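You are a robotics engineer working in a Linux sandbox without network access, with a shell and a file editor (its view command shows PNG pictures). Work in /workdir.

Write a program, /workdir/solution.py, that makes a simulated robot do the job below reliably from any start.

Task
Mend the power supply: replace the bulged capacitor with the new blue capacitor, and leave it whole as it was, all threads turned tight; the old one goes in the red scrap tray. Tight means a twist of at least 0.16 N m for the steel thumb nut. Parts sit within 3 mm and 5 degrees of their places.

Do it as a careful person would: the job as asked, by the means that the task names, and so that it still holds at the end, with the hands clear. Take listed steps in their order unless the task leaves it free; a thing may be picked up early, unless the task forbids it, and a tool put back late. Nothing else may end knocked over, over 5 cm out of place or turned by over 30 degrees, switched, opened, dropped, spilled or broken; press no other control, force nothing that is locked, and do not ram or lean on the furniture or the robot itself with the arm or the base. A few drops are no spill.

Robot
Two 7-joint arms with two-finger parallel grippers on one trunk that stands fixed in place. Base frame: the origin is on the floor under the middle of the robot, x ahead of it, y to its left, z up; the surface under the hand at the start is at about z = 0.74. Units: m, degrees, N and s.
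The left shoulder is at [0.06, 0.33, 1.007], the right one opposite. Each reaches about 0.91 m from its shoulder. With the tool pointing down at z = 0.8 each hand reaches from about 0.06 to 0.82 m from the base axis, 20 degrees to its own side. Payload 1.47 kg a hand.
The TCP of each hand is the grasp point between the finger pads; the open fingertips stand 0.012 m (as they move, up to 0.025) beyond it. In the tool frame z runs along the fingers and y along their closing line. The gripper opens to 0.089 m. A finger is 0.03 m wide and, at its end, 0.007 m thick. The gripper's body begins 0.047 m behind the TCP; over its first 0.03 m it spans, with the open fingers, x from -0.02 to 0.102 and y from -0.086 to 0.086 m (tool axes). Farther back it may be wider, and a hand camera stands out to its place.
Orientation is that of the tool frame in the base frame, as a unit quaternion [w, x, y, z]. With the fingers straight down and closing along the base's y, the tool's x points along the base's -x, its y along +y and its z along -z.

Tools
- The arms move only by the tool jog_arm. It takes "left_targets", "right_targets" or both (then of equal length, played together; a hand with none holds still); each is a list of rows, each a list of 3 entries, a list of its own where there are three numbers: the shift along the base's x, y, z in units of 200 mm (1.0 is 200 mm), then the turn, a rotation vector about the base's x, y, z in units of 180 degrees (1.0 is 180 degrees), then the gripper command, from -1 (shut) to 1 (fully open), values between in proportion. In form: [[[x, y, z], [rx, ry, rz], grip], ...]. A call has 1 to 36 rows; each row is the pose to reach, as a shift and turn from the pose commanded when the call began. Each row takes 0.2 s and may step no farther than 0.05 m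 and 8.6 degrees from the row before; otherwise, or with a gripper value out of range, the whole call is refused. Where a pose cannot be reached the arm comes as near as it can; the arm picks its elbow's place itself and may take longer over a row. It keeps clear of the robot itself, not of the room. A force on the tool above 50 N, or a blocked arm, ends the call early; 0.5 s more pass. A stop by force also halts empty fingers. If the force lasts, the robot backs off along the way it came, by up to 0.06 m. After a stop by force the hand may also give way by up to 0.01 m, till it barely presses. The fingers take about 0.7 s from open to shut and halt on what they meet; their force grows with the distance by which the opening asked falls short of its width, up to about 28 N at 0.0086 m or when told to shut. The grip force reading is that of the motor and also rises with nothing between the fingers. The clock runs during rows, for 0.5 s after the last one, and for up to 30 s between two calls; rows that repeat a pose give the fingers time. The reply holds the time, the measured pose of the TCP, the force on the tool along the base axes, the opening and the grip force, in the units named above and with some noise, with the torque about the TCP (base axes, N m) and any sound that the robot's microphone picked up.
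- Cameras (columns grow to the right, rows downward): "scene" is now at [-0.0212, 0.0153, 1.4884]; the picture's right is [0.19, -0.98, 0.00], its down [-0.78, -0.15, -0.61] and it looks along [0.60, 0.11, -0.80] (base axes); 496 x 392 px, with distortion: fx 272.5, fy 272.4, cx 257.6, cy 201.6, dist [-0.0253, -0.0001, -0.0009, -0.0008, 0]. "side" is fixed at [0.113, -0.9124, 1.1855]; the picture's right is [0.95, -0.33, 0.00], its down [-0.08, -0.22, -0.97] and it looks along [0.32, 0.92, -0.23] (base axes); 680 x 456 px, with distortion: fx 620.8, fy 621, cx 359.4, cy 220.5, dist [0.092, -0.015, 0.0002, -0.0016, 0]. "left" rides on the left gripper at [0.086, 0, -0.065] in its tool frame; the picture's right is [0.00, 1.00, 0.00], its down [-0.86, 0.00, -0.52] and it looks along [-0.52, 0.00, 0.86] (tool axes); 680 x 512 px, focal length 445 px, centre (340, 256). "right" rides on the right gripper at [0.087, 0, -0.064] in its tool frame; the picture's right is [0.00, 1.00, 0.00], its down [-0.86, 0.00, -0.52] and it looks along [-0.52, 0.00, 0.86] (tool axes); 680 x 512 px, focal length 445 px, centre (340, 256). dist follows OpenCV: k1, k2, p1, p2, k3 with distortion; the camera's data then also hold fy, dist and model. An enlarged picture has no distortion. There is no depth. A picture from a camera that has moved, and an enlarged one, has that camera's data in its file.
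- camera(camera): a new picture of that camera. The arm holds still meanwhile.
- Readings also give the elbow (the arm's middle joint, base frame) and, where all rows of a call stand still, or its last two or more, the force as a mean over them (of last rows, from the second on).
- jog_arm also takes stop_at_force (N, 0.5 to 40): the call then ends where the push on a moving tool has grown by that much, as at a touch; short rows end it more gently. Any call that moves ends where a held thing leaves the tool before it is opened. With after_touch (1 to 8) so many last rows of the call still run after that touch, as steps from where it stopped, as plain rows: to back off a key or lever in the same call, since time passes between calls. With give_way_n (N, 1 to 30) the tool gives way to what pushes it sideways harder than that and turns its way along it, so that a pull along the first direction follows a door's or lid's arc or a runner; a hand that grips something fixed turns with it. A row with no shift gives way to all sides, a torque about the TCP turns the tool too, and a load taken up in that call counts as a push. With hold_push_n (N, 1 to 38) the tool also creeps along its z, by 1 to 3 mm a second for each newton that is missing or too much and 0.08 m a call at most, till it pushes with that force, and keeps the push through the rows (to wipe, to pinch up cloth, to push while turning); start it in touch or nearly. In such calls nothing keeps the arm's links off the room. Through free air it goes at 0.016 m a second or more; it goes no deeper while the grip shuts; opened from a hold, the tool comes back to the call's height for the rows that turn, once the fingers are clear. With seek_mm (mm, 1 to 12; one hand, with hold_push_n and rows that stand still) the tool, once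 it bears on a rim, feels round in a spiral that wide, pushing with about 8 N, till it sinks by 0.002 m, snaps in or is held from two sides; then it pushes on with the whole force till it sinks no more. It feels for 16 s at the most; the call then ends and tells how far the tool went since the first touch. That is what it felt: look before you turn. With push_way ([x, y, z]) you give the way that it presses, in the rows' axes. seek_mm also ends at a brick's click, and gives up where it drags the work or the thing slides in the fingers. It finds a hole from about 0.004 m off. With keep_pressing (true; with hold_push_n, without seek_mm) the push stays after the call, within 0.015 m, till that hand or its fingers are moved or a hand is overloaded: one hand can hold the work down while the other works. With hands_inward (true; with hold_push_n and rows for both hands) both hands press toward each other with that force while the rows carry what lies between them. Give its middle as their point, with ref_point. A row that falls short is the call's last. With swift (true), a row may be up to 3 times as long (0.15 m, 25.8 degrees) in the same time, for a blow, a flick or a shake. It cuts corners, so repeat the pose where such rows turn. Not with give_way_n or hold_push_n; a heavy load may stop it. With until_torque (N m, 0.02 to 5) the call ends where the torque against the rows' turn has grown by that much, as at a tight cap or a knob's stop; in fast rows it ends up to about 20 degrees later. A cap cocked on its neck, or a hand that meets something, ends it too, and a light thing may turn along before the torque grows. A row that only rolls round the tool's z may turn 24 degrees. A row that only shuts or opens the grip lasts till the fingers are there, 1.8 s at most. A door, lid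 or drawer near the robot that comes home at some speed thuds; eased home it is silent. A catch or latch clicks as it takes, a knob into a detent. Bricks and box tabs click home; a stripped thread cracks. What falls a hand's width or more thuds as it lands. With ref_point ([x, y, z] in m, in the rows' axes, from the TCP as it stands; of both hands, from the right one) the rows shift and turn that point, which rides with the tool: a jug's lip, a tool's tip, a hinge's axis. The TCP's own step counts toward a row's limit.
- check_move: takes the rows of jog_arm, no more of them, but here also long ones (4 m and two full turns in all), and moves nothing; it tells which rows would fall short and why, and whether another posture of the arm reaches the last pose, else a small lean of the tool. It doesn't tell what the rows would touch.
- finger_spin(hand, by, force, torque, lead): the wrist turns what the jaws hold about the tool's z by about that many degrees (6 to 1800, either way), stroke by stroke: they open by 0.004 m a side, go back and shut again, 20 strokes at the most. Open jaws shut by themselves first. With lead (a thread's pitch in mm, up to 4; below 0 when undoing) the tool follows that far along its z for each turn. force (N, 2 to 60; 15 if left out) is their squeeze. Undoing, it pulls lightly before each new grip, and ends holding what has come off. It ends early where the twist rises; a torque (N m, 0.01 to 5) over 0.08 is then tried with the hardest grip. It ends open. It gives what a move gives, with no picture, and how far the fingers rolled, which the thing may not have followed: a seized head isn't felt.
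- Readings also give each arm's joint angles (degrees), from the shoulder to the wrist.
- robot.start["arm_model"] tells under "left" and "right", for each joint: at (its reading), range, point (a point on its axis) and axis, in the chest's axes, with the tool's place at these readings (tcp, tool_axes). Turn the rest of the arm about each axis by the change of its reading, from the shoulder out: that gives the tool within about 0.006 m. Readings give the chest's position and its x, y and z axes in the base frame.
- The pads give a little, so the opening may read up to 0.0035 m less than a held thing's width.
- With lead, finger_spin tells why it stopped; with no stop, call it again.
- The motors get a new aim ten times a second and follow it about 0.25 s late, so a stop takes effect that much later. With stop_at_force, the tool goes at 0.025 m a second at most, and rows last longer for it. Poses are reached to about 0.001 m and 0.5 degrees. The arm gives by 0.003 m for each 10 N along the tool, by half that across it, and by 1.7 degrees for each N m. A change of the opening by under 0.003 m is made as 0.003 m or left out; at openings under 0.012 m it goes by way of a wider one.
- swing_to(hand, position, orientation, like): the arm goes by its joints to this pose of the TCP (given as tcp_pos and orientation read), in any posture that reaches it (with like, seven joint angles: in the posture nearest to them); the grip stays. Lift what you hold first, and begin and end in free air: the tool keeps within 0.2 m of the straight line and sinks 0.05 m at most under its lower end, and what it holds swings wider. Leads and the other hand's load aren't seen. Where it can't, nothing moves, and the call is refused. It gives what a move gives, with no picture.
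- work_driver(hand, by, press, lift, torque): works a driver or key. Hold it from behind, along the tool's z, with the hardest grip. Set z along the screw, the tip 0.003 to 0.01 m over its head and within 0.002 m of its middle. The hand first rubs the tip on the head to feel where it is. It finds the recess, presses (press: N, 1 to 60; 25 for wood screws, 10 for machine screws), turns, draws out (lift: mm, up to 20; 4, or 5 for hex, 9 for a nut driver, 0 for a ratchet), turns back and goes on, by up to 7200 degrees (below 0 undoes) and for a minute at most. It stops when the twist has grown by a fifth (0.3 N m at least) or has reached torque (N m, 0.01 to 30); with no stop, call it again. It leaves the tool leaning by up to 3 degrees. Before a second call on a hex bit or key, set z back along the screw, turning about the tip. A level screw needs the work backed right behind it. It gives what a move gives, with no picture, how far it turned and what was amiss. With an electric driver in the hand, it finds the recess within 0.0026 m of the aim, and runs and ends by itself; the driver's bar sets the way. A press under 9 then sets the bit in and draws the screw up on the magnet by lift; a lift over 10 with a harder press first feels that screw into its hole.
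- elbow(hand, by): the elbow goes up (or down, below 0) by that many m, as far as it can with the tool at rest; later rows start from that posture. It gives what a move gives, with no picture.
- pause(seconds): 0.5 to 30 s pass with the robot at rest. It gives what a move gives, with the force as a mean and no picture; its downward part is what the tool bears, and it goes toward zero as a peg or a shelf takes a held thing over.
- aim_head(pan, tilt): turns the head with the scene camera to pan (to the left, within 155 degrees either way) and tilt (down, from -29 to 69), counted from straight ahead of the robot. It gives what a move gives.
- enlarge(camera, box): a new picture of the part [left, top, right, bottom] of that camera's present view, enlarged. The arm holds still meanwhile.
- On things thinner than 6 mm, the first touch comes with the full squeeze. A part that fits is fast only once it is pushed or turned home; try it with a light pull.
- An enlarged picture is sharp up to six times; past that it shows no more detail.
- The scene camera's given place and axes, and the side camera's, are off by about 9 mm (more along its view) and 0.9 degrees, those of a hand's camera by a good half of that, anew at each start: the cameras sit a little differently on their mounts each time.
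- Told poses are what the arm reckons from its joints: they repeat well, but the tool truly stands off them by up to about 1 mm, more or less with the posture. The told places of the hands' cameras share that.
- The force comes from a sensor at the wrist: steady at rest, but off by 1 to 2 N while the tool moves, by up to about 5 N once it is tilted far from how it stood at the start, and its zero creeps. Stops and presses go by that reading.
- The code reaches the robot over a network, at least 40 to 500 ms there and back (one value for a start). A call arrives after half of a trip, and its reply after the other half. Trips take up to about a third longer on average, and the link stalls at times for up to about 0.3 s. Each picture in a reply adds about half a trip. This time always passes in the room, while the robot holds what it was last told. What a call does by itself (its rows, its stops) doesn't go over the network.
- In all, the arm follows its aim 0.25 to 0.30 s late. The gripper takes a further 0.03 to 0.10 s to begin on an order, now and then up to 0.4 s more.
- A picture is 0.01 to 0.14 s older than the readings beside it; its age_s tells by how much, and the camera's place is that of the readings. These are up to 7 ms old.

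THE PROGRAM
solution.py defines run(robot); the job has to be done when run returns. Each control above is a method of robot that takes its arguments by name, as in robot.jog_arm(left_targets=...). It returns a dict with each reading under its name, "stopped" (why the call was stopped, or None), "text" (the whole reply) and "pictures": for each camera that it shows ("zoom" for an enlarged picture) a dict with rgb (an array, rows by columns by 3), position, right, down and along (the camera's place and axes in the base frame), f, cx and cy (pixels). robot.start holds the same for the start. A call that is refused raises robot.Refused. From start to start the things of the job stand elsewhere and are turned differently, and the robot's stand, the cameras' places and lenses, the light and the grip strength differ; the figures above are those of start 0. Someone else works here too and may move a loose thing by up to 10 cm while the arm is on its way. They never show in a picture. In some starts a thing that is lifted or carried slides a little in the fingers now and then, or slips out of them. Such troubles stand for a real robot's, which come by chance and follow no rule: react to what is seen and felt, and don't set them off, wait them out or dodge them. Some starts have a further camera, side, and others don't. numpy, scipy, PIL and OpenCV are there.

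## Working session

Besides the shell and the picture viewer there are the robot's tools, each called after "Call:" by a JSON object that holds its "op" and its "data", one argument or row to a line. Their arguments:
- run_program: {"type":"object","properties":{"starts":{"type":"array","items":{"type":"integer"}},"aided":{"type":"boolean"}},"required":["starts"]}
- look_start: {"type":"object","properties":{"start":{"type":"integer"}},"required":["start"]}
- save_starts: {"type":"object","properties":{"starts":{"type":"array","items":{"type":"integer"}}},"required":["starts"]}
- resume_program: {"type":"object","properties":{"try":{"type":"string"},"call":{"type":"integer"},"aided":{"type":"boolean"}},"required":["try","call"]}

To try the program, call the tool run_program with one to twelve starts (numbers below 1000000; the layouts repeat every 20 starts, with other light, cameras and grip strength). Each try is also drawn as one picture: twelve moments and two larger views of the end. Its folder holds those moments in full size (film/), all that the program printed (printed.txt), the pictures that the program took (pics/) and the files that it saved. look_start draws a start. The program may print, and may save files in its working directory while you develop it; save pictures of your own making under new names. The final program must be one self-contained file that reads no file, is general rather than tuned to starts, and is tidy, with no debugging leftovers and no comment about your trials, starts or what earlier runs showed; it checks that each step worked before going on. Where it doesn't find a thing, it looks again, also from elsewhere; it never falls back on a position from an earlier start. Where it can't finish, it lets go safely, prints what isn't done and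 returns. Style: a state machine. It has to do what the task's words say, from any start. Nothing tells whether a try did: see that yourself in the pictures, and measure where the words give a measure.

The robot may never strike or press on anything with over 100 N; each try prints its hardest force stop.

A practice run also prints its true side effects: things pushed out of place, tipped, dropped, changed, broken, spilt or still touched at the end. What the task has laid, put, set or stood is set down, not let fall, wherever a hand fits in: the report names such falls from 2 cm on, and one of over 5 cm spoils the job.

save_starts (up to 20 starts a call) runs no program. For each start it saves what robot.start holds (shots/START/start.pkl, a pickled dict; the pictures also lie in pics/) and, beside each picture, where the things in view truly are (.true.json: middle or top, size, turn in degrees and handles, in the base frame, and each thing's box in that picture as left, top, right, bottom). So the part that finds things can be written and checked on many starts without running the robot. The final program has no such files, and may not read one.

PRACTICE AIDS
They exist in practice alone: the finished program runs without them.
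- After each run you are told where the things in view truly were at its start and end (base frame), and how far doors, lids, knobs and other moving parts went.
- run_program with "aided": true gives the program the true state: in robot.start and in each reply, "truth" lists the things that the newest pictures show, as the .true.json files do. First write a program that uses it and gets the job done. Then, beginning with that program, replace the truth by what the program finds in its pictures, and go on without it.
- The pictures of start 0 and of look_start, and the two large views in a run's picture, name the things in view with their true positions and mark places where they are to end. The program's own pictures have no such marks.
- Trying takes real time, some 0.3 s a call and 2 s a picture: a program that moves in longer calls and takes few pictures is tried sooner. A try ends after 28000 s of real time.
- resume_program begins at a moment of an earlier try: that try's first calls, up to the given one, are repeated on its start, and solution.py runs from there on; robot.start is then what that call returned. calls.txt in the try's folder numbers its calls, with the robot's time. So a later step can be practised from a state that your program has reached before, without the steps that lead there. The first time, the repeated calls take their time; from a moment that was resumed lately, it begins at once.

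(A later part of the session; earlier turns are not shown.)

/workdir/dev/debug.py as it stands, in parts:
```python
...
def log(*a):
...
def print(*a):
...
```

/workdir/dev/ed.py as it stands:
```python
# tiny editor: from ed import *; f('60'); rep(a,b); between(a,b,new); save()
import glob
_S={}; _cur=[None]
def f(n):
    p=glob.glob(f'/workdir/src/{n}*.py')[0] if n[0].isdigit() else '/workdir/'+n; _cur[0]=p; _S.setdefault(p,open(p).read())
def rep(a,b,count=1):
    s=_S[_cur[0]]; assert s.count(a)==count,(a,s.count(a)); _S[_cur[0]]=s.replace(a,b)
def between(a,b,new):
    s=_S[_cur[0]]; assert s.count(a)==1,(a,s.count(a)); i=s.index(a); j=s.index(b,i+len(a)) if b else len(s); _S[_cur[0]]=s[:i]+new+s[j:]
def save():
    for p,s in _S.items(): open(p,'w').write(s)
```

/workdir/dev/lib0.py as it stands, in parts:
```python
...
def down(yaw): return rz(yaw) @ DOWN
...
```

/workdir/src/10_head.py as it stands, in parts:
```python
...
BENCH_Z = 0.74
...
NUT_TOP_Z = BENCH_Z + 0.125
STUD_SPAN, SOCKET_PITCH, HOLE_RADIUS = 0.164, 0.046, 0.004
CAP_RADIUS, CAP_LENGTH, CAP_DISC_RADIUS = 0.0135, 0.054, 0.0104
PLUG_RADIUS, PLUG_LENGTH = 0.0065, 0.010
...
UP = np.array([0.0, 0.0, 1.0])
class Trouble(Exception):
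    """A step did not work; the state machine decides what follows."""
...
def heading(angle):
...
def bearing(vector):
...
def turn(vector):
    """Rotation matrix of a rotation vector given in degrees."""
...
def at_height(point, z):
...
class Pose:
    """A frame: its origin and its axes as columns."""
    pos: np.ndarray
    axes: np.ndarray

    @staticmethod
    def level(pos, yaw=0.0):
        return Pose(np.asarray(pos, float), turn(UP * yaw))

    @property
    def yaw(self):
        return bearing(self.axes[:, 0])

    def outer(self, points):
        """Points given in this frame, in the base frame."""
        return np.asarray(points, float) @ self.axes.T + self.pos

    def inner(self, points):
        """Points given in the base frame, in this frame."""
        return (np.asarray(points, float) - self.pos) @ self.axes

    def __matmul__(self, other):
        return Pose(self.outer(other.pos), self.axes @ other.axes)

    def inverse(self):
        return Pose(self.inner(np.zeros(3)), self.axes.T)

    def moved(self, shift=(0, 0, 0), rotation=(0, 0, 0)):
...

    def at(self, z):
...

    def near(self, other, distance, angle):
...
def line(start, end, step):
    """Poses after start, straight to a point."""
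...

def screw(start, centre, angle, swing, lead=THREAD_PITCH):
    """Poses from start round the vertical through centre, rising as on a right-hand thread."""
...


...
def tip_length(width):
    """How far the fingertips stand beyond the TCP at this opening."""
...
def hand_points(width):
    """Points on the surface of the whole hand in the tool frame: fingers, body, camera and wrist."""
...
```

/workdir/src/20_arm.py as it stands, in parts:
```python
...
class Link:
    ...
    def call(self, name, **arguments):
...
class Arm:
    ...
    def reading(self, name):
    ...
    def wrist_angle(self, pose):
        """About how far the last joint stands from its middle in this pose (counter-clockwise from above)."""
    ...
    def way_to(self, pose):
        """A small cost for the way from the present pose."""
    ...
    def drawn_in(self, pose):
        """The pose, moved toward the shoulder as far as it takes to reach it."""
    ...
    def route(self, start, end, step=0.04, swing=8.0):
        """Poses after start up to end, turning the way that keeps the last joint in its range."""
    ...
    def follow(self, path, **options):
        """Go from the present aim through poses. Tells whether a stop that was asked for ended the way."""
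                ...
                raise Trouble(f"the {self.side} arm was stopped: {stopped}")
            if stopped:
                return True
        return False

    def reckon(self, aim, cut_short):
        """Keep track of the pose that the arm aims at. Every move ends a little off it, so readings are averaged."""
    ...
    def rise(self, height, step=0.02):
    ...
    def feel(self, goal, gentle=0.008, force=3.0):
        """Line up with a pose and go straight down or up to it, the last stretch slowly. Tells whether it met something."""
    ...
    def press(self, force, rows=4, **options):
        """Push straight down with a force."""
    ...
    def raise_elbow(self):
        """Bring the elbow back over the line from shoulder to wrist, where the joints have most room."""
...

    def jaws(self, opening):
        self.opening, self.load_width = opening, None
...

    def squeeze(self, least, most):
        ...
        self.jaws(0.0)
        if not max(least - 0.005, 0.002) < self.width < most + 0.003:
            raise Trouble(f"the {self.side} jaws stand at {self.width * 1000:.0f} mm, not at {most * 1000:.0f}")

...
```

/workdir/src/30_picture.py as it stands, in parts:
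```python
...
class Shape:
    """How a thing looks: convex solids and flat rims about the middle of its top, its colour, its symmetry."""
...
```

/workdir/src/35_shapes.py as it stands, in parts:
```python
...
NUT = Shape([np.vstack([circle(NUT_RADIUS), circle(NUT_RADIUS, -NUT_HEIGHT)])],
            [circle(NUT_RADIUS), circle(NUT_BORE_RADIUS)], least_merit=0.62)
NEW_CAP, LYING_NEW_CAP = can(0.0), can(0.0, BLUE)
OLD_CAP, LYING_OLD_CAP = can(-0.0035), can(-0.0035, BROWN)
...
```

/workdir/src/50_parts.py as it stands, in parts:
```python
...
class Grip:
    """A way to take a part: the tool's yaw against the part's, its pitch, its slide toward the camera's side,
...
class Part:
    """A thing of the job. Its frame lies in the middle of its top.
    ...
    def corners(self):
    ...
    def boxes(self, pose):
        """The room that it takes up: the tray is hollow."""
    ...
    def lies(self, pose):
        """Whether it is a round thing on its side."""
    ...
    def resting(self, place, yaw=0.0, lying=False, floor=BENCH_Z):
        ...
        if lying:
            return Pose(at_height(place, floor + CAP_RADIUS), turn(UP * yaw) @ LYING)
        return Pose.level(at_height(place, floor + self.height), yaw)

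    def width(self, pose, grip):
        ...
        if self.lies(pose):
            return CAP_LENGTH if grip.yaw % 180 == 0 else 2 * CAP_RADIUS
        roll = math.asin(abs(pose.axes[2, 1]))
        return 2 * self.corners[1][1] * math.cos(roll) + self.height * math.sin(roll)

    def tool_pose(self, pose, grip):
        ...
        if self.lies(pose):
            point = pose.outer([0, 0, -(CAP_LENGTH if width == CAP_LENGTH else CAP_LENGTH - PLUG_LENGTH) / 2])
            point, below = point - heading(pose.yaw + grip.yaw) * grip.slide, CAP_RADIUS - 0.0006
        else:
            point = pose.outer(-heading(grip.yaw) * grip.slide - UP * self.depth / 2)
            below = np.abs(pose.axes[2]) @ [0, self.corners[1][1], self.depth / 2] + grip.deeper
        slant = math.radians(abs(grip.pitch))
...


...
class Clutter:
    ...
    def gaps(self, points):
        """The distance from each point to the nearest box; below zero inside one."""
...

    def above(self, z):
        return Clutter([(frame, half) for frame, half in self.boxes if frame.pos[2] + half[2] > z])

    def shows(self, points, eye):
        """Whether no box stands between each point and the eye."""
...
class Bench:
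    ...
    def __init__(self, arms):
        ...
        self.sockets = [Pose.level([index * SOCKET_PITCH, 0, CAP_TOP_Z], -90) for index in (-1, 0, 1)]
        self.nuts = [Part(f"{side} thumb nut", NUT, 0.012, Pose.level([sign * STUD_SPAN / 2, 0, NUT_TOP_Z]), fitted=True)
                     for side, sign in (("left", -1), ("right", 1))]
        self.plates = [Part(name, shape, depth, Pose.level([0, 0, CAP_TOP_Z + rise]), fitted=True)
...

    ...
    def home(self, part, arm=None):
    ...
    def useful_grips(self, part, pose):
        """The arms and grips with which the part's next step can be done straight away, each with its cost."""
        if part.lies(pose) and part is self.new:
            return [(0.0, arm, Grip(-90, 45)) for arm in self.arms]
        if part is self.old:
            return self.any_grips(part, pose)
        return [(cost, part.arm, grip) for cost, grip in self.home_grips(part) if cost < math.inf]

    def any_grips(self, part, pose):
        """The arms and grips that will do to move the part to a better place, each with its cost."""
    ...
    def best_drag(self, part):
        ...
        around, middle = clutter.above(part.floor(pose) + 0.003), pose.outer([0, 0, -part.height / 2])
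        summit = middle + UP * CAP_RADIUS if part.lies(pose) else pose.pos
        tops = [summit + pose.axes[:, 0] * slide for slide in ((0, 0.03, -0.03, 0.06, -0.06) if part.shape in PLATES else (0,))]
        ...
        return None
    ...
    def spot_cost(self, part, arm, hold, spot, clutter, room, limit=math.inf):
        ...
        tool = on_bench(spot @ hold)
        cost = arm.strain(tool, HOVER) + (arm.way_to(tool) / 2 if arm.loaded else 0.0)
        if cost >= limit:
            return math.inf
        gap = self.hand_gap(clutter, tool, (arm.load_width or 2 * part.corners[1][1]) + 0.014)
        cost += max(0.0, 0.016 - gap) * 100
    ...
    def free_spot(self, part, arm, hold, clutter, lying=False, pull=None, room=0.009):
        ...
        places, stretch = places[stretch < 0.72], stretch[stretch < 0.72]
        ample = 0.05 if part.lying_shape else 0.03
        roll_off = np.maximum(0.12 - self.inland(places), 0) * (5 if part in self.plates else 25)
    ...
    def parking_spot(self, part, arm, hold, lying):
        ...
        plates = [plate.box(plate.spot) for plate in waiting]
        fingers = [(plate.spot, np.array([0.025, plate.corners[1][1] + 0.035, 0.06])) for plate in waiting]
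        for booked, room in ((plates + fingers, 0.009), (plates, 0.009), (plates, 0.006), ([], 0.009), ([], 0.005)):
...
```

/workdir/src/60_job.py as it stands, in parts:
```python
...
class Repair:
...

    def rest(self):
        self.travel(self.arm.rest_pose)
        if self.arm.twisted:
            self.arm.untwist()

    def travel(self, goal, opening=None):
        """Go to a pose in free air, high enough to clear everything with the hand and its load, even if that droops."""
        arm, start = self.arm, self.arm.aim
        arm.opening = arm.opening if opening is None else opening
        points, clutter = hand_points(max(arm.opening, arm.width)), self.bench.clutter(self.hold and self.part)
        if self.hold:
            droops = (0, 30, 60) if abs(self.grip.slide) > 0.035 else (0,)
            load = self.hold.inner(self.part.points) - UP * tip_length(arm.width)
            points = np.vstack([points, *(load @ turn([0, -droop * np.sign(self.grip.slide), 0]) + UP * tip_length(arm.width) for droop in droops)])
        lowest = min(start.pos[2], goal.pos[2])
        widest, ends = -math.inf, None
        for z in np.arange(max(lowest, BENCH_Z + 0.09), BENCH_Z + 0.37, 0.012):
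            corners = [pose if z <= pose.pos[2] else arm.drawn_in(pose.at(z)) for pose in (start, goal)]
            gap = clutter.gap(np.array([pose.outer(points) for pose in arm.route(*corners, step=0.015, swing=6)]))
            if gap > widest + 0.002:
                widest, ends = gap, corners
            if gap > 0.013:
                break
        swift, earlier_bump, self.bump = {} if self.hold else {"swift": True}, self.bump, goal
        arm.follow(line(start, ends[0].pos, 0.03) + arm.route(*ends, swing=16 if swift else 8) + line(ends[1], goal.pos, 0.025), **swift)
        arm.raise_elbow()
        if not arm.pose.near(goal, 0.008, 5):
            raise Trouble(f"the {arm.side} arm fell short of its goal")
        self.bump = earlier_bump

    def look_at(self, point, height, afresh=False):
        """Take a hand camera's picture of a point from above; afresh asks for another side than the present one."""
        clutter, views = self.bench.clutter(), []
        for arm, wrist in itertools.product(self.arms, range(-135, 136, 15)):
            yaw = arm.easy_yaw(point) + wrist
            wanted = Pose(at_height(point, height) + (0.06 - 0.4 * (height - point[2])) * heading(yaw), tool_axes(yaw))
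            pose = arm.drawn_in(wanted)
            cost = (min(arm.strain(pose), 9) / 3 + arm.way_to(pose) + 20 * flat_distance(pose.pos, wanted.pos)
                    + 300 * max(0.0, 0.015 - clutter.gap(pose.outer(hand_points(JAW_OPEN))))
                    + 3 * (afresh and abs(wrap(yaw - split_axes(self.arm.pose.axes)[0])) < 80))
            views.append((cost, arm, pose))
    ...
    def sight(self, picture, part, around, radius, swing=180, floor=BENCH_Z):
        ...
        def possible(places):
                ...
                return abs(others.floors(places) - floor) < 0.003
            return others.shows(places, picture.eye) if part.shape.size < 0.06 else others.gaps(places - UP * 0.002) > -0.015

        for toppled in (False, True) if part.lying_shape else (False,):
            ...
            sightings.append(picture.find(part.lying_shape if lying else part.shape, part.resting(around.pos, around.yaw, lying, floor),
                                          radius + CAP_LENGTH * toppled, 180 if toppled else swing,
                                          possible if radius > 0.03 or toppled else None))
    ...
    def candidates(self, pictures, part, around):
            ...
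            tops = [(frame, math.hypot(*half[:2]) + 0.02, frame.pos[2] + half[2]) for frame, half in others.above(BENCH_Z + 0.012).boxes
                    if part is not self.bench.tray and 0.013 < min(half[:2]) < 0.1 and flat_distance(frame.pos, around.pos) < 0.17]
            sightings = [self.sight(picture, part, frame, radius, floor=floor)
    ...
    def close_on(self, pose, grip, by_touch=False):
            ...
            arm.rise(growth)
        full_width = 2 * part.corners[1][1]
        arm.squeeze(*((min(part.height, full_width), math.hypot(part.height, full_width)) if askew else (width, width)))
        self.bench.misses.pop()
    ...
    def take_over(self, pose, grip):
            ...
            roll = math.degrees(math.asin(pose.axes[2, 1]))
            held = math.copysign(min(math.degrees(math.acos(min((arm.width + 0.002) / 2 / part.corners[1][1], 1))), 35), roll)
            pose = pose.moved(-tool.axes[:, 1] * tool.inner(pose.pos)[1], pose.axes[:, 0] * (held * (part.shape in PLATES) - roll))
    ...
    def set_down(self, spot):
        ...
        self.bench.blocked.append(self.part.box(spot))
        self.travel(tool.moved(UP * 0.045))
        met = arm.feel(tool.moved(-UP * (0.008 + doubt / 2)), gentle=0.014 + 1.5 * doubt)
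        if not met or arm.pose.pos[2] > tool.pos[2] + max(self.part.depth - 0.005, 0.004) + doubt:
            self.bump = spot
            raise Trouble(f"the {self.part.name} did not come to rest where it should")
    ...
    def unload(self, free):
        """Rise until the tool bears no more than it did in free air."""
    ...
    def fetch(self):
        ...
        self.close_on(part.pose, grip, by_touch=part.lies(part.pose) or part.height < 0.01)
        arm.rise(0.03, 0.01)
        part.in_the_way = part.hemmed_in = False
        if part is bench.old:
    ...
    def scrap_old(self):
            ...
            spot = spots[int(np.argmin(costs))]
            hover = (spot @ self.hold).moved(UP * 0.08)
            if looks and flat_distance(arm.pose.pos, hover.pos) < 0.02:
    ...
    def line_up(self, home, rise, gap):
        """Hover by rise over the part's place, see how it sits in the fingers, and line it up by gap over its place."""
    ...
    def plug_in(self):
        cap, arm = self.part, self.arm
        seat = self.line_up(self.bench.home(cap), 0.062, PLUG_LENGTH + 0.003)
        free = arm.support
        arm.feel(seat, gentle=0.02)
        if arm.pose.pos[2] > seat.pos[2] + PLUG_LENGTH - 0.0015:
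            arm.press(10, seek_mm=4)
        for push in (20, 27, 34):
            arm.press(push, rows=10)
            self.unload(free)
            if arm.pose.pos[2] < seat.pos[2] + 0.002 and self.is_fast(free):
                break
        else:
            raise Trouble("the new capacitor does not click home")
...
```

```bash
cd /workdir && cat > dev/e1.py <<'EOF'
from ed import *
f('10')
rep('''def screw(start, centre, angle''','''def pace(chain, step, swing):
    """Rows along a dense chain of poses after its first: the level stretches thinned out, the climbs split up."""
    rows = chain[:1]
    for pose, after in zip(chain[1:], chain[2:] + [None]):
        if not (after and rows[-1].pos[2] == pose.pos[2] == after.pos[2] and after.near(rows[-1], step, swing)):
            rows += line(Pose(rows[-1].pos, pose.axes), pose.pos, step)[:-1] + [pose]
    return rows[1:]


def screw(start, centre, angle''')
f('20')
between('    @property\n    def twisted(self):','    def jaws(self, opening):','''    @property
    def twisted(self):
        """Whether the first joint has wound itself round toward its end."""
        return abs(self.reading("joint angles")[0]) > 115

    def untwist(self):
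        """Go up and swing into the plain posture there, if the robot finds a way."""
        pose = self.drawn_in(self.aim.at(max(self.aim.pos[2], BENCH_Z + 0.29)))
        self.follow(line(self.aim, pose.pos, 0.03))
        plain = [-self.sign * bearing(pose.pos - self.shoulder), 0, 0, 110, 0, 70, self.sign * self.wrist_angle(pose)]
        with suppress(Trouble):
            self.link.call("swing_to", hand=self.side, position=pose.pos.tolist(), like=plain,
                           orientation=np.roll(Rotation.from_matrix(pose.axes).as_quat(), 1).tolist())
        self.reckon(self.pose, True)

''')
rep('''            if stopped:
                return True
        return False
''','''            if stopped or not self.aim.near(pose, 0.008, 3):
                return bool(stopped)
        return False
''')
rep("< self.width < most + 0.003:","< self.width < most + 0.002:")
f('35')
rep('''NEW_CAP, LYING_NEW_CAP''','''LYING_NUT = Shape(NUT.solids, NUT.rims, period=360, least_merit=0.7)
NEW_CAP, LYING_NEW_CAP''')
f('50')
rep("return Pose(at_height(place, floor + CAP_RADIUS), turn","return Pose(at_height(place, floor + self.half_width), turn")
rep('''    @property
    def points(self):''','''    @property
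    def half_width(self):
        return self.corners[1][1]

    @property
    def points(self):''')
rep("return CAP_LENGTH if grip.yaw % 180 == 0 else 2 * CAP_RADIUS","return self.height if grip.yaw % 180 == 0 else 2 * self.half_width")
rep("return 2 * self.corners[1][1] * math.cos(roll)","return 2 * self.half_width * math.cos(roll)")
rep('''            point = pose.outer([0, 0, -(CAP_LENGTH if width == CAP_LENGTH else CAP_LENGTH - PLUG_LENGTH) / 2])
            point, below = point - heading(pose.yaw + grip.yaw) * grip.slide, CAP_RADIUS - 0.0006
''','''            point = pose.outer([0, 0, (-self.height if width == self.height else self.shape.solids[0][:, 2].min()) / 2])
            point, below = point - heading(pose.yaw + grip.yaw) * grip.slide, self.half_width - 0.0006
''')
rep("@ [0, self.corners[1][1], self.depth / 2]","@ [0, self.half_width, self.depth / 2]")
rep("(arm.load_width or 2 * part.corners[1][1])","(arm.load_width or 2 * part.half_width)")
rep("plate.corners[1][1] + 0.035","plate.half_width + 0.035")
rep("summit = middle + UP * CAP_RADIUS if","summit = middle + UP * part.half_width if")
rep('''        self.nuts = [Part(f"{side} thumb nut", NUT, 0.012, Pose.level([sign * STUD_SPAN / 2, 0, NUT_TOP_Z]), fitted=True)
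                     for side, sign in (("left", -1), ("right", 1))]''','''        self.nuts = [Part(f"{side} thumb nut", NUT, 0.012, Pose.level([sign * STUD_SPAN / 2, 0, NUT_TOP_Z]), fitted=True,
                          lying_shape=LYING_NUT) for side, sign in (("left", -1), ("right", 1))]''')
rep('''        if part.lies(pose) and part is self.new:
            return [(0.0, arm, Grip(-90, 45)) for arm in self.arms]
        if part is self.old:
            return self.any_grips(part, pose)
''','''        if part is self.old:
            return self.any_grips(part, pose)
        if part.lies(pose):
            return [(0.0, arm, Grip(-90, 45)) for arm in self.arms]
''')
rep("ample = 0.05 if part.lying_shape else 0.03","ample = 0.05 if part is self.new else 0.03")
rep('''    def above(self, z):''','''    def headroom(self, points):
        """How far each set of points has to rise to pass over the bench and the boxes."""
        floors = np.max([np.where(np.linalg.norm(np.maximum(np.abs(frame.inner(points)) - half, 0)[..., :2], axis=-1) < 0.015,
                                  frame.pos[2] + half[2], BENCH_Z) for frame, half in self.boxes], axis=0)
        return (floors + 0.017 - points[..., 2]).max(axis=-1)

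    def above(self, z):''')
rep("(arm.way_to(tool) / 2 if arm.loaded else 0.0)","(1.5 * arm.way_to(tool) if arm.loaded else 0.0)")
f('60')
between('    def rest(self):','    def look_at(self','''    def rest(self):
        self.travel(self.arm.rest_pose)

    def travel(self, goal, opening=None):
        """Go to a pose in free air. If the hand meets something on the way, bump says where it was heading."""
        arm = self.arm
        arm.opening = arm.opening if opening is None else opening
        earlier_bump, self.bump = self.bump, goal
        for last_try in (False, True):
            arm.follow(self.low_way(goal) if self.hold else self.high_way(goal), swift=not self.hold)
            arm.raise_elbow()
            if last_try or not arm.twisted or self.hold and arm.pose.near(goal, 0.008, 5):
                break
            arm.untwist()
        if not arm.pose.near(goal, 0.008, 5):
            raise Trouble(f"the {arm.side} arm fell short of its goal")
        self.bump = earlier_bump

    def high_way(self, goal):
        """The empty hand goes up, over everything and down."""
        arm, start = self.arm, self.arm.aim
        points = hand_points(max(arm.opening, arm.width))
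        sweep = np.array([pose.at(0.0).outer(points) for pose in [start, *arm.route(start, goal, step=0.015, swing=6)]])
        height = np.clip(self.bench.clutter().headroom(sweep).max(), BENCH_Z + 0.09, BENCH_Z + 0.37)
        ends = [pose if height < pose.pos[2] + 0.002 else arm.drawn_in(pose.at(height)) for pose in (start, goal)]
        return line(start, ends[0].pos, 0.03) + arm.route(*ends, swing=16) + line(ends[1], goal.pos, 0.025)

    def low_way(self, goal):
        """A load stays as low as things allow, also if it droops, so that it cannot fall far; it is turned where it is lowest."""
        arm, start, clutter = self.arm, self.arm.aim, self.bench.clutter(self.part)
        tip, droops = UP * tip_length(arm.width), (0, 30, 60) if abs(self.grip.slide) > 0.035 else (0,)
        points = np.vstack([hand_points(arm.width), *((self.hold.inner(self.part.points) - tip)
                                                      @ turn([0, -droop * np.sign(self.grip.slide), 0]) + tip for droop in droops)])
        turns, ways = [start, *arm.route(start, goal, swing=1)], []
        for first, last in ((0, 1), (0, 0.5), (0.5, 1)):
            chain = [Pose(at_height(start.pos + (goal.pos - start.pos) * t, 0.0),
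                          turns[round(np.interp(t, (first, last), (0, len(turns) - 1)))].axes) for t in np.linspace(0, 1, 100)]
            needs = ndimage.maximum_filter1d(clutter.headroom(np.array([pose.outer(points) for pose in chain])), 3)
            needs = np.array([start.pos[2], *np.ceil(needs.clip(max=BENCH_Z + 0.37) / 0.008) * 0.008, goal.pos[2]])
            heights = np.minimum(np.maximum.accumulate(needs), np.maximum.accumulate(needs[::-1])[::-1])[1:-1]
            ways.append(pace([start, *(pose.at(height) for pose, height in zip(chain, heights)), goal], 0.03, 8))
        way = min(ways, key=lambda way: sum(pose.pos[2] - min(start.pos[2], goal.pos[2]) + 0.02 + 9 * (abs(arm.wrist_angle(pose)) > 160)
                                            for pose in way))
        return [arm.drawn_in(pose) for pose in way[:-1]] + way[-1:]

''')
rep('''        if self.arm.twisted:
            self.rest()
        strays''','''        strays''')
rep('''            return others.shows(places, picture.eye) if part.shape.size < 0.06 else others.gaps(places - UP * 0.002) > -0.015
''','''            if part.shape.size < 0.06:
                return others.shows(places, picture.eye) & (others.gaps(places - UP * 0.006) > -0.003)
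            return others.gaps(places - UP * 0.002) > -0.015
''')
rep("radius + CAP_LENGTH * toppled,","radius + part.height * toppled,")
rep("and 0.013 < min(half[:2]) < 0.1 and","and 0.02 < min(half[:2]) < 0.1 and")
rep("        full_width = 2 * part.corners[1][1]\n","        full_width = 2 * part.half_width\n")
rep("(arm.width + 0.002) / 2 / part.corners[1][1], 1)","(arm.width + 0.002) / 2 / part.half_width, 1)")
rep('''        self.travel(tool.moved(UP * 0.045))
        met = arm.feel(tool.moved(-UP * (0.008 + doubt / 2)), gentle=0.014 + 1.5 * doubt)
        if not met or arm.pose.pos[2] > tool.pos[2] + max(self.part.depth - 0.005, 0.004) + doubt:
''','''        self.travel(tool.moved(UP * (0.025 + doubt)))
        met = arm.feel(tool.moved(-UP * (0.008 + doubt / 2)), gentle=0.022 + 1.5 * doubt)
        if not met or arm.pose.pos[2] > tool.pos[2] + (0.009 if self.part.shape is NUT else 0.02) + doubt:
''')
rep('''        arm.rise(0.03, 0.01)
        part.in_the_way''','''        arm.rise(0.02, 0.007)
        part.in_the_way''')
rep("hover = (spot @ self.hold).moved(UP * 0.08)","hover = (spot @ self.hold).moved(UP * 0.045)")
rep("self.line_up(self.bench.home(cap), 0.062, PLUG_LENGTH + 0.003)","self.line_up(self.bench.home(cap), 0.03, PLUG_LENGTH + 0.003)")
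rep('''            arm.press(10, seek_mm=4)
''','''            arm.press(10, seek_mm=4)
            arm.follow(arm.route(arm.aim, seat.at(arm.aim.pos[2])))
''')
rep('''            self.unload(free)
            if arm.pose.pos[2] < seat.pos[2] + 0.002 and''','''            self.unload(free)
            arm.reckon(arm.pose, True)
            arm.follow(arm.route(arm.aim, seat.at(arm.aim.pos[2])))
            if arm.pose.pos[2] < seat.pos[2] + 0.002 and''')
rep("> seat.pos[2] + PLUG_LENGTH - 0.0015:","> seat.pos[2] + PLUG_LENGTH - 0.0005:")
save()
EOF
PYTHONPATH=dev python3 dev/e1.py && cd dev && cat > t25.py <<'EOF'
from off import *
import glob
# how far above the seat does the cap first touch, and was a seek needed
for run in sorted(glob.glob('/workdir/runs/02[1-2]*')+glob.glob('/workdir/runs/03*')):
    L=open(run+'/log.txt').read().split('\n')
    for i,l in enumerate(L):
        if l.startswith('== plug_in'):
            rows=[x for x in L[i+1:i+12] if ' t=' in x]
            print(os.path.basename(run),[ (x.split('p=[')[1].split(']')[0].split()[2], 'seek' if 'seek' in x else 'push' if 'hold_push' in x else '', x.split('d=[')[1].split(']')[0].split()[2]) for x in rows[1:5]])
EOF
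python3 t25.py
```

```text
021_start0 [('0.8507', '', '-48.9'), ('0.8458', '', '-13.'), ('0.8372', 'push', '0.'), ('0.8372', '', '6.6')]
021_start2 [('0.85', '', '-49.1'), ('0.845', '', '-12.9'), ('0.8368', 'push', '0.'), ('0.8368', '', '6.1')]
021_start3 [('0.8506', '', '-49.'), ('0.8448', '', '-12.9'), ('0.8372', 'push', '0.'), ('0.8372', '', '6.')]
021_start4 [('0.8511', '', '-48.9'), ('0.845', '', '-13.'), ('0.8377', 'push', '0.'), ('0.8377', '', '5.9')]
021_start5 [('0.8497', '', '-49.'), ('0.844', '', '-12.8'), ('0.8365', 'push', '0.'), ('0.8365', '', '5.7')]
021_start7 [('0.8503', '', '-49.'), ('0.8454', '', '-12.9'), ('0.8368', 'push', '0.'), ('0.8368', '', '6.4')]
022_start0 [('0.8507', '', '-49.'), ('0.8459', '', '-12.9'), ('0.8375', 'push', '0.'), ('0.8375', '', '6.1')]
022_start2 [('0.8503', '', '-48.9'), ('0.8446', '', '-12.9'), ('0.837', 'push', '0.'), ('0.837', '', '6.1')]
030_start0 [('0.8512', '', '-48.8'), ('0.8443', '', '-13.1'), ('0.8371', 'push', '0.'), ('0.8371', '', '6.2')]
032_start10 [('0.8508', '', '-49.'), ('0.8459', '', '-13.'), ('0.8383', 'push', '0.'), ('0.8383', '', '5.8')]
032_start11 [('0.8513', '', '-48.9'), ('0.8451', '', '-13.'), ('0.8375', 'push', '0.'), ('0.8375', '', '6.1')]
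032_start12 [('0.8497', '', '-50.3'), ('0.8458', '', '-12.9'), ('0.841', 'seek', '0.'), ('0.8378', 'push', '0.')]
032_start12 [('0.8509', '', '-49.'), ('0.8461', '', '-13.'), ('0.8375', 'push', '0.'), ('0.8375', '', '5.9')]
032_start12 [('0.8514', '', '-49.1'), ('0.8464', '', '-13.1'), ('0.8375', 'push', '0.'), ('0.8375', '', '6.3')]
032_start13 [('0.8508', '', '-49.'), ('0.8462', '', '-12.9'), ('0.8376', 'push', '0.'), ('0.8376', '', '5.8')]
032_start8 [('0.8501', '', '-49.'), ('0.8451', '', '-12.8'), ('0.8374', 'push', '0.'), ('0.8374', '', '6.1')]
032_start9 [('0.8512', '', '-49.2'), ('0.8466', '', '-13.'), ('0.8377', 'push', '0.'), ('0.8377', '', '6.2')]
```

```bash
cd /workdir && ls && wc -l src/*.py && cat dev/build.sh && cat src/10_head.py src/20_arm.py
```

```text
__pycache__
dev
pics
runs
shots
solution.py
src
start0
  183 src/10_head.py
  195 src/20_arm.py
  254 src/30_picture.py
   28 src/35_shapes.py
   41 src/40_calib.py
   38 src/45_find.py
  392 src/50_parts.py
  793 src/60_job.py
 1924 total
#!/bin/bash
# build.sh [final | dev | resume RUN CALL]
cd /workdir
cat src/[0-9]*.py > solution.py
[ "$1" = final ] && exit 0
cat dev/debug.py >> solution.py
[ -n "$EXTRA" ] && cat $EXTRA >> solution.py
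if [ "$1" = resume ]; then python3 - "$2" "$3" >> solution.py <<'PY'
import sys,pickle,base64
d=pickle.load(open(f'/workdir/runs/{sys.argv[1]}/snap/{sys.argv[2]}.pkl','rb')); m=pickle.load(open('/workdir/shots/0/start.pkl','rb'))['arm_model']
print('_RESUME=%r'%base64.b64encode(pickle.dumps((d,m,int(sys.argv[2])))))
PY
fi
python3 -m py_compile solution.py
"""Replace the bulged capacitor of the power supply and close the supply up again.

Lengths are in m, angles in degrees, places in the robot's base frame. The sizes below describe the parts
and the gripper; where things stand is always taken from the cameras.
"""
import itertools
import math
from collections import Counter
from contextlib import suppress
from dataclasses import dataclass
from enum import Enum, auto

import cv2
import numpy as np
from scipy import ndimage
from scipy.optimize import least_squares
from scipy.spatial.transform import Rotation

BENCH_Z = 0.74
TRAY_FLOOR_Z = BENCH_Z + 0.004
DECK_Z = BENCH_Z + 0.051
CAP_TOP_Z = BENCH_Z + 0.098
COVER_TOP_Z = BENCH_Z + 0.111
STUD_TIP_Z = BENCH_Z + 0.120
NUT_TOP_Z = BENCH_Z + 0.125
STUD_SPAN, SOCKET_PITCH, HOLE_RADIUS = 0.164, 0.046, 0.004
CAP_RADIUS, CAP_LENGTH, CAP_DISC_RADIUS = 0.0135, 0.054, 0.0104
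PLUG_RADIUS, PLUG_LENGTH = 0.0065, 0.010
NUT_RADIUS, NUT_HEIGHT, NUT_BORE_RADIUS, THREAD_PITCH = 0.01176, 0.014, 0.003, 0.001
TIGHT, SURELY_TIGHT, WELL_TIGHT = 0.16, 0.18, 0.23

JAW_OPEN = 0.0888
HOVER = 0.065
UP = np.array([0.0, 0.0, 1.0])


class Trouble(Exception):
    """A step did not work; the state machine decides what follows."""


# ---------------------------------------------------------------- geometry

def heading(angle):
    return np.array([math.cos(math.radians(angle)), math.sin(math.radians(angle)), 0.0])


def bearing(vector):
    return math.degrees(math.atan2(vector[1], vector[0]))


def wrap(angle, period=360.0):
    return (angle + period / 2) % period - period / 2


def turn(vector):
    """Rotation matrix of a rotation vector given in degrees."""
    return Rotation.from_rotvec(np.asarray(vector, float), degrees=True).as_matrix()


def turn_between(start, end):
    """Rotation vector in degrees that takes one set of axes to another."""
    return Rotation.from_matrix(end @ start.T).as_rotvec(degrees=True)


def at_height(point, z):
    return np.array([point[0], point[1], z])


def flat_distance(a, b):
    return math.hypot(a[0] - b[0], a[1] - b[1])


@dataclass(frozen=True, eq=False)
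class Pose:
    """A frame: its origin and its axes as columns."""
    pos: np.ndarray
    axes: np.ndarray

    @staticmethod
    def level(pos, yaw=0.0):
        return Pose(np.asarray(pos, float), turn(UP * yaw))

    @property
    def yaw(self):
        return bearing(self.axes[:, 0])

    def outer(self, points):
        """Points given in this frame, in the base frame."""
        return np.asarray(points, float) @ self.axes.T + self.pos

    def inner(self, points):
        """Points given in the base frame, in this frame."""
        return (np.asarray(points, float) - self.pos) @ self.axes

    def __matmul__(self, other):
        return Pose(self.outer(other.pos), self.axes @ other.axes)

    def inverse(self):
        return Pose(self.inner(np.zeros(3)), self.axes.T)

    def moved(self, shift=(0, 0, 0), rotation=(0, 0, 0)):
        return Pose(self.pos + shift, turn(rotation) @ self.axes)

    def at(self, z):
        return Pose(at_height(self.pos, z), self.axes)

    def near(self, other, distance, angle):
        return np.linalg.norm(self.pos - other.pos) < distance and np.linalg.norm(turn_between(self.axes, other.axes)) < angle


def line(start, end, step):
    """Poses after start, straight to a point."""
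    count = math.ceil(np.linalg.norm(end - start.pos) / step)
    return [start.moved((end - start.pos) * t) for t in np.linspace(0, 1, count + 1)[1:]]


def pace(chain, step, swing):
    """Rows along a dense chain of poses after its first: the level stretches thinned out, the climbs split up."""
    rows = chain[:1]
    for pose, after in zip(chain[1:], chain[2:] + [None]):
        if not (after and rows[-1].pos[2] == pose.pos[2] == after.pos[2] and after.near(rows[-1], step, swing)):
            rows += line(Pose(rows[-1].pos, pose.axes), pose.pos, step)[:-1] + [pose]
    return rows[1:]


def screw(start, centre, angle, swing, lead=THREAD_PITCH):
    """Poses from start round the vertical through centre, rising as on a right-hand thread."""
    angles = np.linspace(0, angle, math.ceil(abs(angle) / swing) + 1)
    return [Pose(centre + turn(UP * a) @ (start.pos - centre) + UP * lead * a / 360, turn(UP * a) @ start.axes) for a in angles]


def tool_axes(yaw, pitch=0.0):
    """Fingers down with the camera behind them as seen along yaw; pitch lifts the camera."""
    return turn(UP * yaw) @ turn([0, pitch, 0]) @ np.diag([-1.0, 1.0, -1.0])


def split_axes(axes):
    """Split a tool orientation into a yaw and the lean (a level rotation vector) that follows it."""
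    normal = np.cross(-UP, axes[:, 2])
    lean = normal / max(np.linalg.norm(normal), 1e-9) * math.degrees(math.acos(np.clip(-axes[2, 2], -1, 1)))
    return bearing(-(turn(-lean) @ axes)[:, 0]), lean


def circle(radius, z=0.0, x=0.0, count=32):
    angles = np.linspace(0, 2 * math.pi, count, endpoint=False)
    return np.stack([x + radius * np.cos(angles), radius * np.sin(angles), np.full(count, z)], axis=1)


def oblong(length, width, z=0.0, corner=0.0):
    """The outline of a level rectangle, with its corners cut back by corner."""
    points = [[x * (length / 2 - corner * cut), y * (width / 2 - corner * (1 - cut)), z]
              for x, y in ((1, 1), (-1, 1), (-1, -1), (1, -1)) for cut in ((0, 1)[::x * y] if corner else (0,))]
    return np.array(points)


def lattice(xs, ys, zs):
    return np.array(list(itertools.product(xs, ys, zs)), float)


def tip_length(width):
    """How far the fingertips stand beyond the TCP at this opening."""
    return math.sqrt(0.055 ** 2 - (width / 2 - 0.009) ** 2) - 0.0299


def finger_points(width, side):
    """Outline of one finger and its links in the tool frame, from the tip back."""
    gap, tip = width / 2, tip_length(width)
    finger = [(0.015, gap + depth, tip - back) for back, thick in ((0, 0.007), (0.01, 0.013), (0.026, 0.013), (0.042, 0.015))
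              for depth in (0, thick)]
    links = [(0.011, gap + 0.015 + t * (min(0.036, 0.071 - gap)), (tip - 0.040) * (1 - t) - 0.048 * t) for t in (0.3, 0.65, 1)]
    return np.array([(x * across, side * y, z) for x, y, z in finger + links for across in (-1, 0, 1)])


HAND_BODY = np.vstack([lattice((-0.026, 0, 0.026), np.linspace(-0.052, 0.052, 5), (-0.047,)),
                       lattice((-0.038, 0.038), np.linspace(-0.052, 0.052, 5), (-0.08, -0.115, -0.15)),
                       lattice((-0.057,), (-0.017, 0.017), (-0.084, -0.12)),
                       lattice((0.05, 0.08, 0.109), (-0.022, 0, 0.022), (-0.064, -0.10)),
                       lattice((-0.05, 0.05), (-0.05, 0.05), (-0.19, -0.24, -0.29))])


def hand_points(width):
    """Points on the surface of the whole hand in the tool frame: fingers, body, camera and wrist."""
    return np.vstack([finger_points(width, 1), finger_points(width, -1), HAND_BODY])


# ---------------------------------------------------------------- the robot

class Link:
    """Passes calls to the robot and keeps its latest readings."""

    def __init__(self, robot):
        self.robot = robot
        self.readings = robot.start

    def call(self, name, **arguments):
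        try:
            reply = getattr(self.robot, name)(**arguments)
        except self.robot.Refused as refusal:
            raise Trouble(f"{name} was refused: {refusal}") from refusal
        if "left_tcp_pos" in reply:
            self.readings = reply
        return reply


class Arm:
    STRETCH, WRIST_OFFSET, WRIST_TO_TCP = 0.649, 0.076, 0.247

    def __init__(self, link, side):
        self.link, self.side = link, side
        self.sign = 1 if side == "left" else -1
        start = link.robot.start
        self.shoulder = np.array(start["chest position"]) + start["arm_model"][side]["point"][0]
        self.opening = JAW_OPEN
        self.load_width = None
        self.mount = np.zeros(6)
        self.supply = None
        self.aim, self.samples = self.pose, 1.0

    def reading(self, name):
        return np.array(self.link.readings[f"{self.side}_{name}"], float)

    @property
    def pose(self):
        return Pose(self.reading("tcp_pos"), Rotation.from_quat(np.roll(self.reading("orientation"), -1)).as_matrix())

    @property
    def width(self):
        return float(self.reading("gripper_width"))

    @property
    def support(self):
        """The upward force on the tool."""
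        return float(self.reading("force")[2])

    @property
    def loaded(self):
        return self.load_width is not None and self.width > max(self.load_width - 0.007, 0.002)

    @property
    def rest_pose(self):
        place = self.shoulder + [0.27, 0.11 * self.sign, 0.07]
        return Pose(place, tool_axes(self.easy_yaw(place)))

    def easy_yaw(self, point):
        """The yaw that leaves the last joint in the middle of its range over this point."""
        return bearing(point - self.shoulder) + 180

    def wrist_angle(self, pose):
        """About how far the last joint stands from its middle in this pose (counter-clockwise from above)."""
        return wrap(split_axes(pose.axes)[0] - self.easy_yaw(pose.outer([0, 0, -self.WRIST_TO_TCP])))

    def spare_reach(self, pose):
        """How much farther the arm could stretch in this pose."""
        inward, along = self.shoulder - pose.outer([0, 0, -self.WRIST_TO_TCP]), pose.axes[:, 2]
        across = at_height(inward, 0.0) - along * (at_height(inward, 0.0) @ along)
        return self.STRETCH - np.linalg.norm(inward - self.WRIST_OFFSET * across / np.linalg.norm(across))

    def strain(self, pose, lift=0.0):
        """How awkward a pose is, also when raised by lift; infinite where the arm should not go."""
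        spare = min(self.spare_reach(pose), self.spare_reach(pose.moved(UP * lift)))
        wrist, middle = abs(self.wrist_angle(pose)), pose.outer([0, 0, -self.WRIST_TO_TCP])
        if (spare < 0.01 or wrist > 150 or flat_distance(middle, self.shoulder) < 0.24 or middle[0] < 0.22
                or middle[1] * self.sign < -0.25):
            return math.inf
        return max(0.0, 0.08 - spare) * 15 + max(0.0, wrist - 100) / 60

    def way_to(self, pose):
        """A small cost for the way from the present pose."""
        now = self.pose
        swing = abs(self.wrist_angle(pose) - self.wrist_angle(now))
        return 0.5 * flat_distance(now.pos, pose.pos) + min(swing, 40) / 150 + swing / 1000

    def drawn_in(self, pose):
        """The pose, moved toward the shoulder as far as it takes to reach it."""
        for _ in range(3):
            pose = pose.moved(heading(self.easy_yaw(pose.pos)) * max(0.0, 0.015 - self.spare_reach(pose)))
        return pose

    def route(self, start, end, step=0.04, swing=8.0):
        """Poses after start up to end, turning the way that keeps the last joint in its range."""
        (yaw0, lean0), (yaw1, lean1) = split_axes(start.axes), split_axes(end.axes)
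        joint = self.sign * self.reading("joint angles")[6]
        wanted = self.wrist_angle(end) - joint + wrap(self.easy_yaw(end.pos) - self.easy_yaw(start.pos))
        spin = wanted + wrap(yaw1 - yaw0 - wanted)
        count = math.ceil(max(np.linalg.norm(end.pos - start.pos) / step, 1e-6,
                              math.hypot(spin, 1.3 * np.linalg.norm(lean1 - lean0)) / swing))
        return [Pose(start.pos + (end.pos - start.pos) * t, turn(lean0 + (lean1 - lean0) * t) @ tool_axes(yaw0 + spin * t))
                for t in np.linspace(0, 1, count + 1)[1:]]

    def follow(self, path, **options):
        """Go from the present aim through poses. Tells whether a stop that was asked for ended the way."""
        grip = float(np.clip(2 * self.opening / JAW_OPEN - 1, -1, 1))
        for first in range(0, len(path), 36):
            origin, rows, last = self.aim, [], np.zeros(3)
            for pose in path[first:first + 36]:
                rotation = turn_between(origin.axes, pose.axes)
                if np.linalg.norm(rotation - last) > 180:
                    rotation *= 1 - 360 / np.linalg.norm(rotation)
                rows.append([((pose.pos - origin.pos) / 0.2).tolist(), (rotation / 180).tolist(), grip])
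                last = rotation
            stopped = self.link.call("jog_arm", **{f"{self.side}_targets": rows}, **options)["stopped"]
            self.reckon(pose, bool(stopped) or "hold_push_n" in options)
            if self.load_width is not None and not self.loaded:
                raise Trouble(f"the load left the {self.side} hand")
            if stopped and not {"stop_at_force", "until_torque", "seek_mm"} & set(options):
                raise Trouble(f"the {self.side} arm was stopped: {stopped}")
            if stopped or not self.aim.near(pose, 0.008, 3):
                return bool(stopped)
        return False

    def reckon(self, aim, cut_short):
        """Keep track of the pose that the arm aims at. Every move ends a little off it, so readings are averaged."""
        pose = self.pose
        if cut_short or not pose.near(aim, 0.0035, 1.5):
            aim, self.samples = pose, 0.5
        elif aim is not self.aim and np.linalg.norm(self.reading("force")) < 2.5:
            self.samples = min(self.samples + 1, 5)
            aim = aim.moved((pose.pos - aim.pos) / self.samples, turn_between(aim.axes, pose.axes) / self.samples)
        self.aim = aim

    def rise(self, height, step=0.02):
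        self.follow(line(self.aim, self.aim.pos + UP * height, step))

    def feel(self, goal, gentle=0.008, force=3.0):
        """Line up with a pose and go straight down or up to it, the last stretch slowly. Tells whether it met something."""
        for _ in range(2):
            start = goal.at(self.aim.pos[2])
            way = goal.pos - start.pos
            turning_point = start.moved(way * max(0.0, 1 - gentle / max(np.linalg.norm(way), 1e-6)))
            path = self.route(self.aim, start, step=0.02) + line(start, turning_point.pos, 0.02) + line(turning_point, goal.pos, 0.0012)
            if not self.follow(path, stop_at_force=force):
                return False
            if abs(goal.pos[2] - self.pose.pos[2]) < gentle + 0.001:
                break
        return True

    def press(self, force, rows=4, **options):
        """Push straight down with a force."""
        self.follow([self.aim] * rows, hold_push_n=force, push_way=(-UP).tolist(), **options)

    def raise_elbow(self):
        """Bring the elbow back over the line from shoulder to wrist, where the joints have most room."""
        across = np.cross(UP, heading(self.easy_yaw(self.pose.outer([0, 0, -self.WRIST_TO_TCP]))))
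        if abs((self.reading("elbow") - self.shoulder) @ across) > 0.085:
            self.link.call("elbow", hand=self.side, by=0.2)
            self.reckon(self.aim, False)

    @property
    def twisted(self):
        """Whether the first joint has wound itself round toward its end."""
        return abs(self.reading("joint angles")[0]) > 115

    def untwist(self):
        """Go up and swing into the plain posture there, if the robot finds a way."""
        pose = self.drawn_in(self.aim.at(max(self.aim.pos[2], BENCH_Z + 0.29)))
        self.follow(line(self.aim, pose.pos, 0.03))
        plain = [-self.sign * bearing(pose.pos - self.shoulder), 0, 0, 110, 0, 70, self.sign * self.wrist_angle(pose)]
        with suppress(Trouble):
            self.link.call("swing_to", hand=self.side, position=pose.pos.tolist(), like=plain,
                           orientation=np.roll(Rotation.from_matrix(pose.axes).as_quat(), 1).tolist())
        self.reckon(self.pose, True)

    def jaws(self, opening):
        self.opening, self.load_width = opening, None
        self.follow([self.aim])

    def squeeze(self, least, most):
        """Shut the jaws on a thing whose width lies in this range."""
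        self.jaws(0.0)
        if not max(least - 0.005, 0.002) < self.width < most + 0.002:
            raise Trouble(f"the {self.side} jaws stand at {self.width * 1000:.0f} mm, not at {most * 1000:.0f}")

    def look(self, at_load=False):
        """Take a picture. For one of the load the arm first comes to rest; otherwise the fingers are masked out."""
        if at_load:
            self.link.call("pause", seconds=0.5)
        data = self.link.call("camera", camera=self.side)["pictures"][self.side]
        return Picture(data, self.mount, [self.pose.outer(finger_points(self.width, side)) for side in (1, -1) if not at_load])
```

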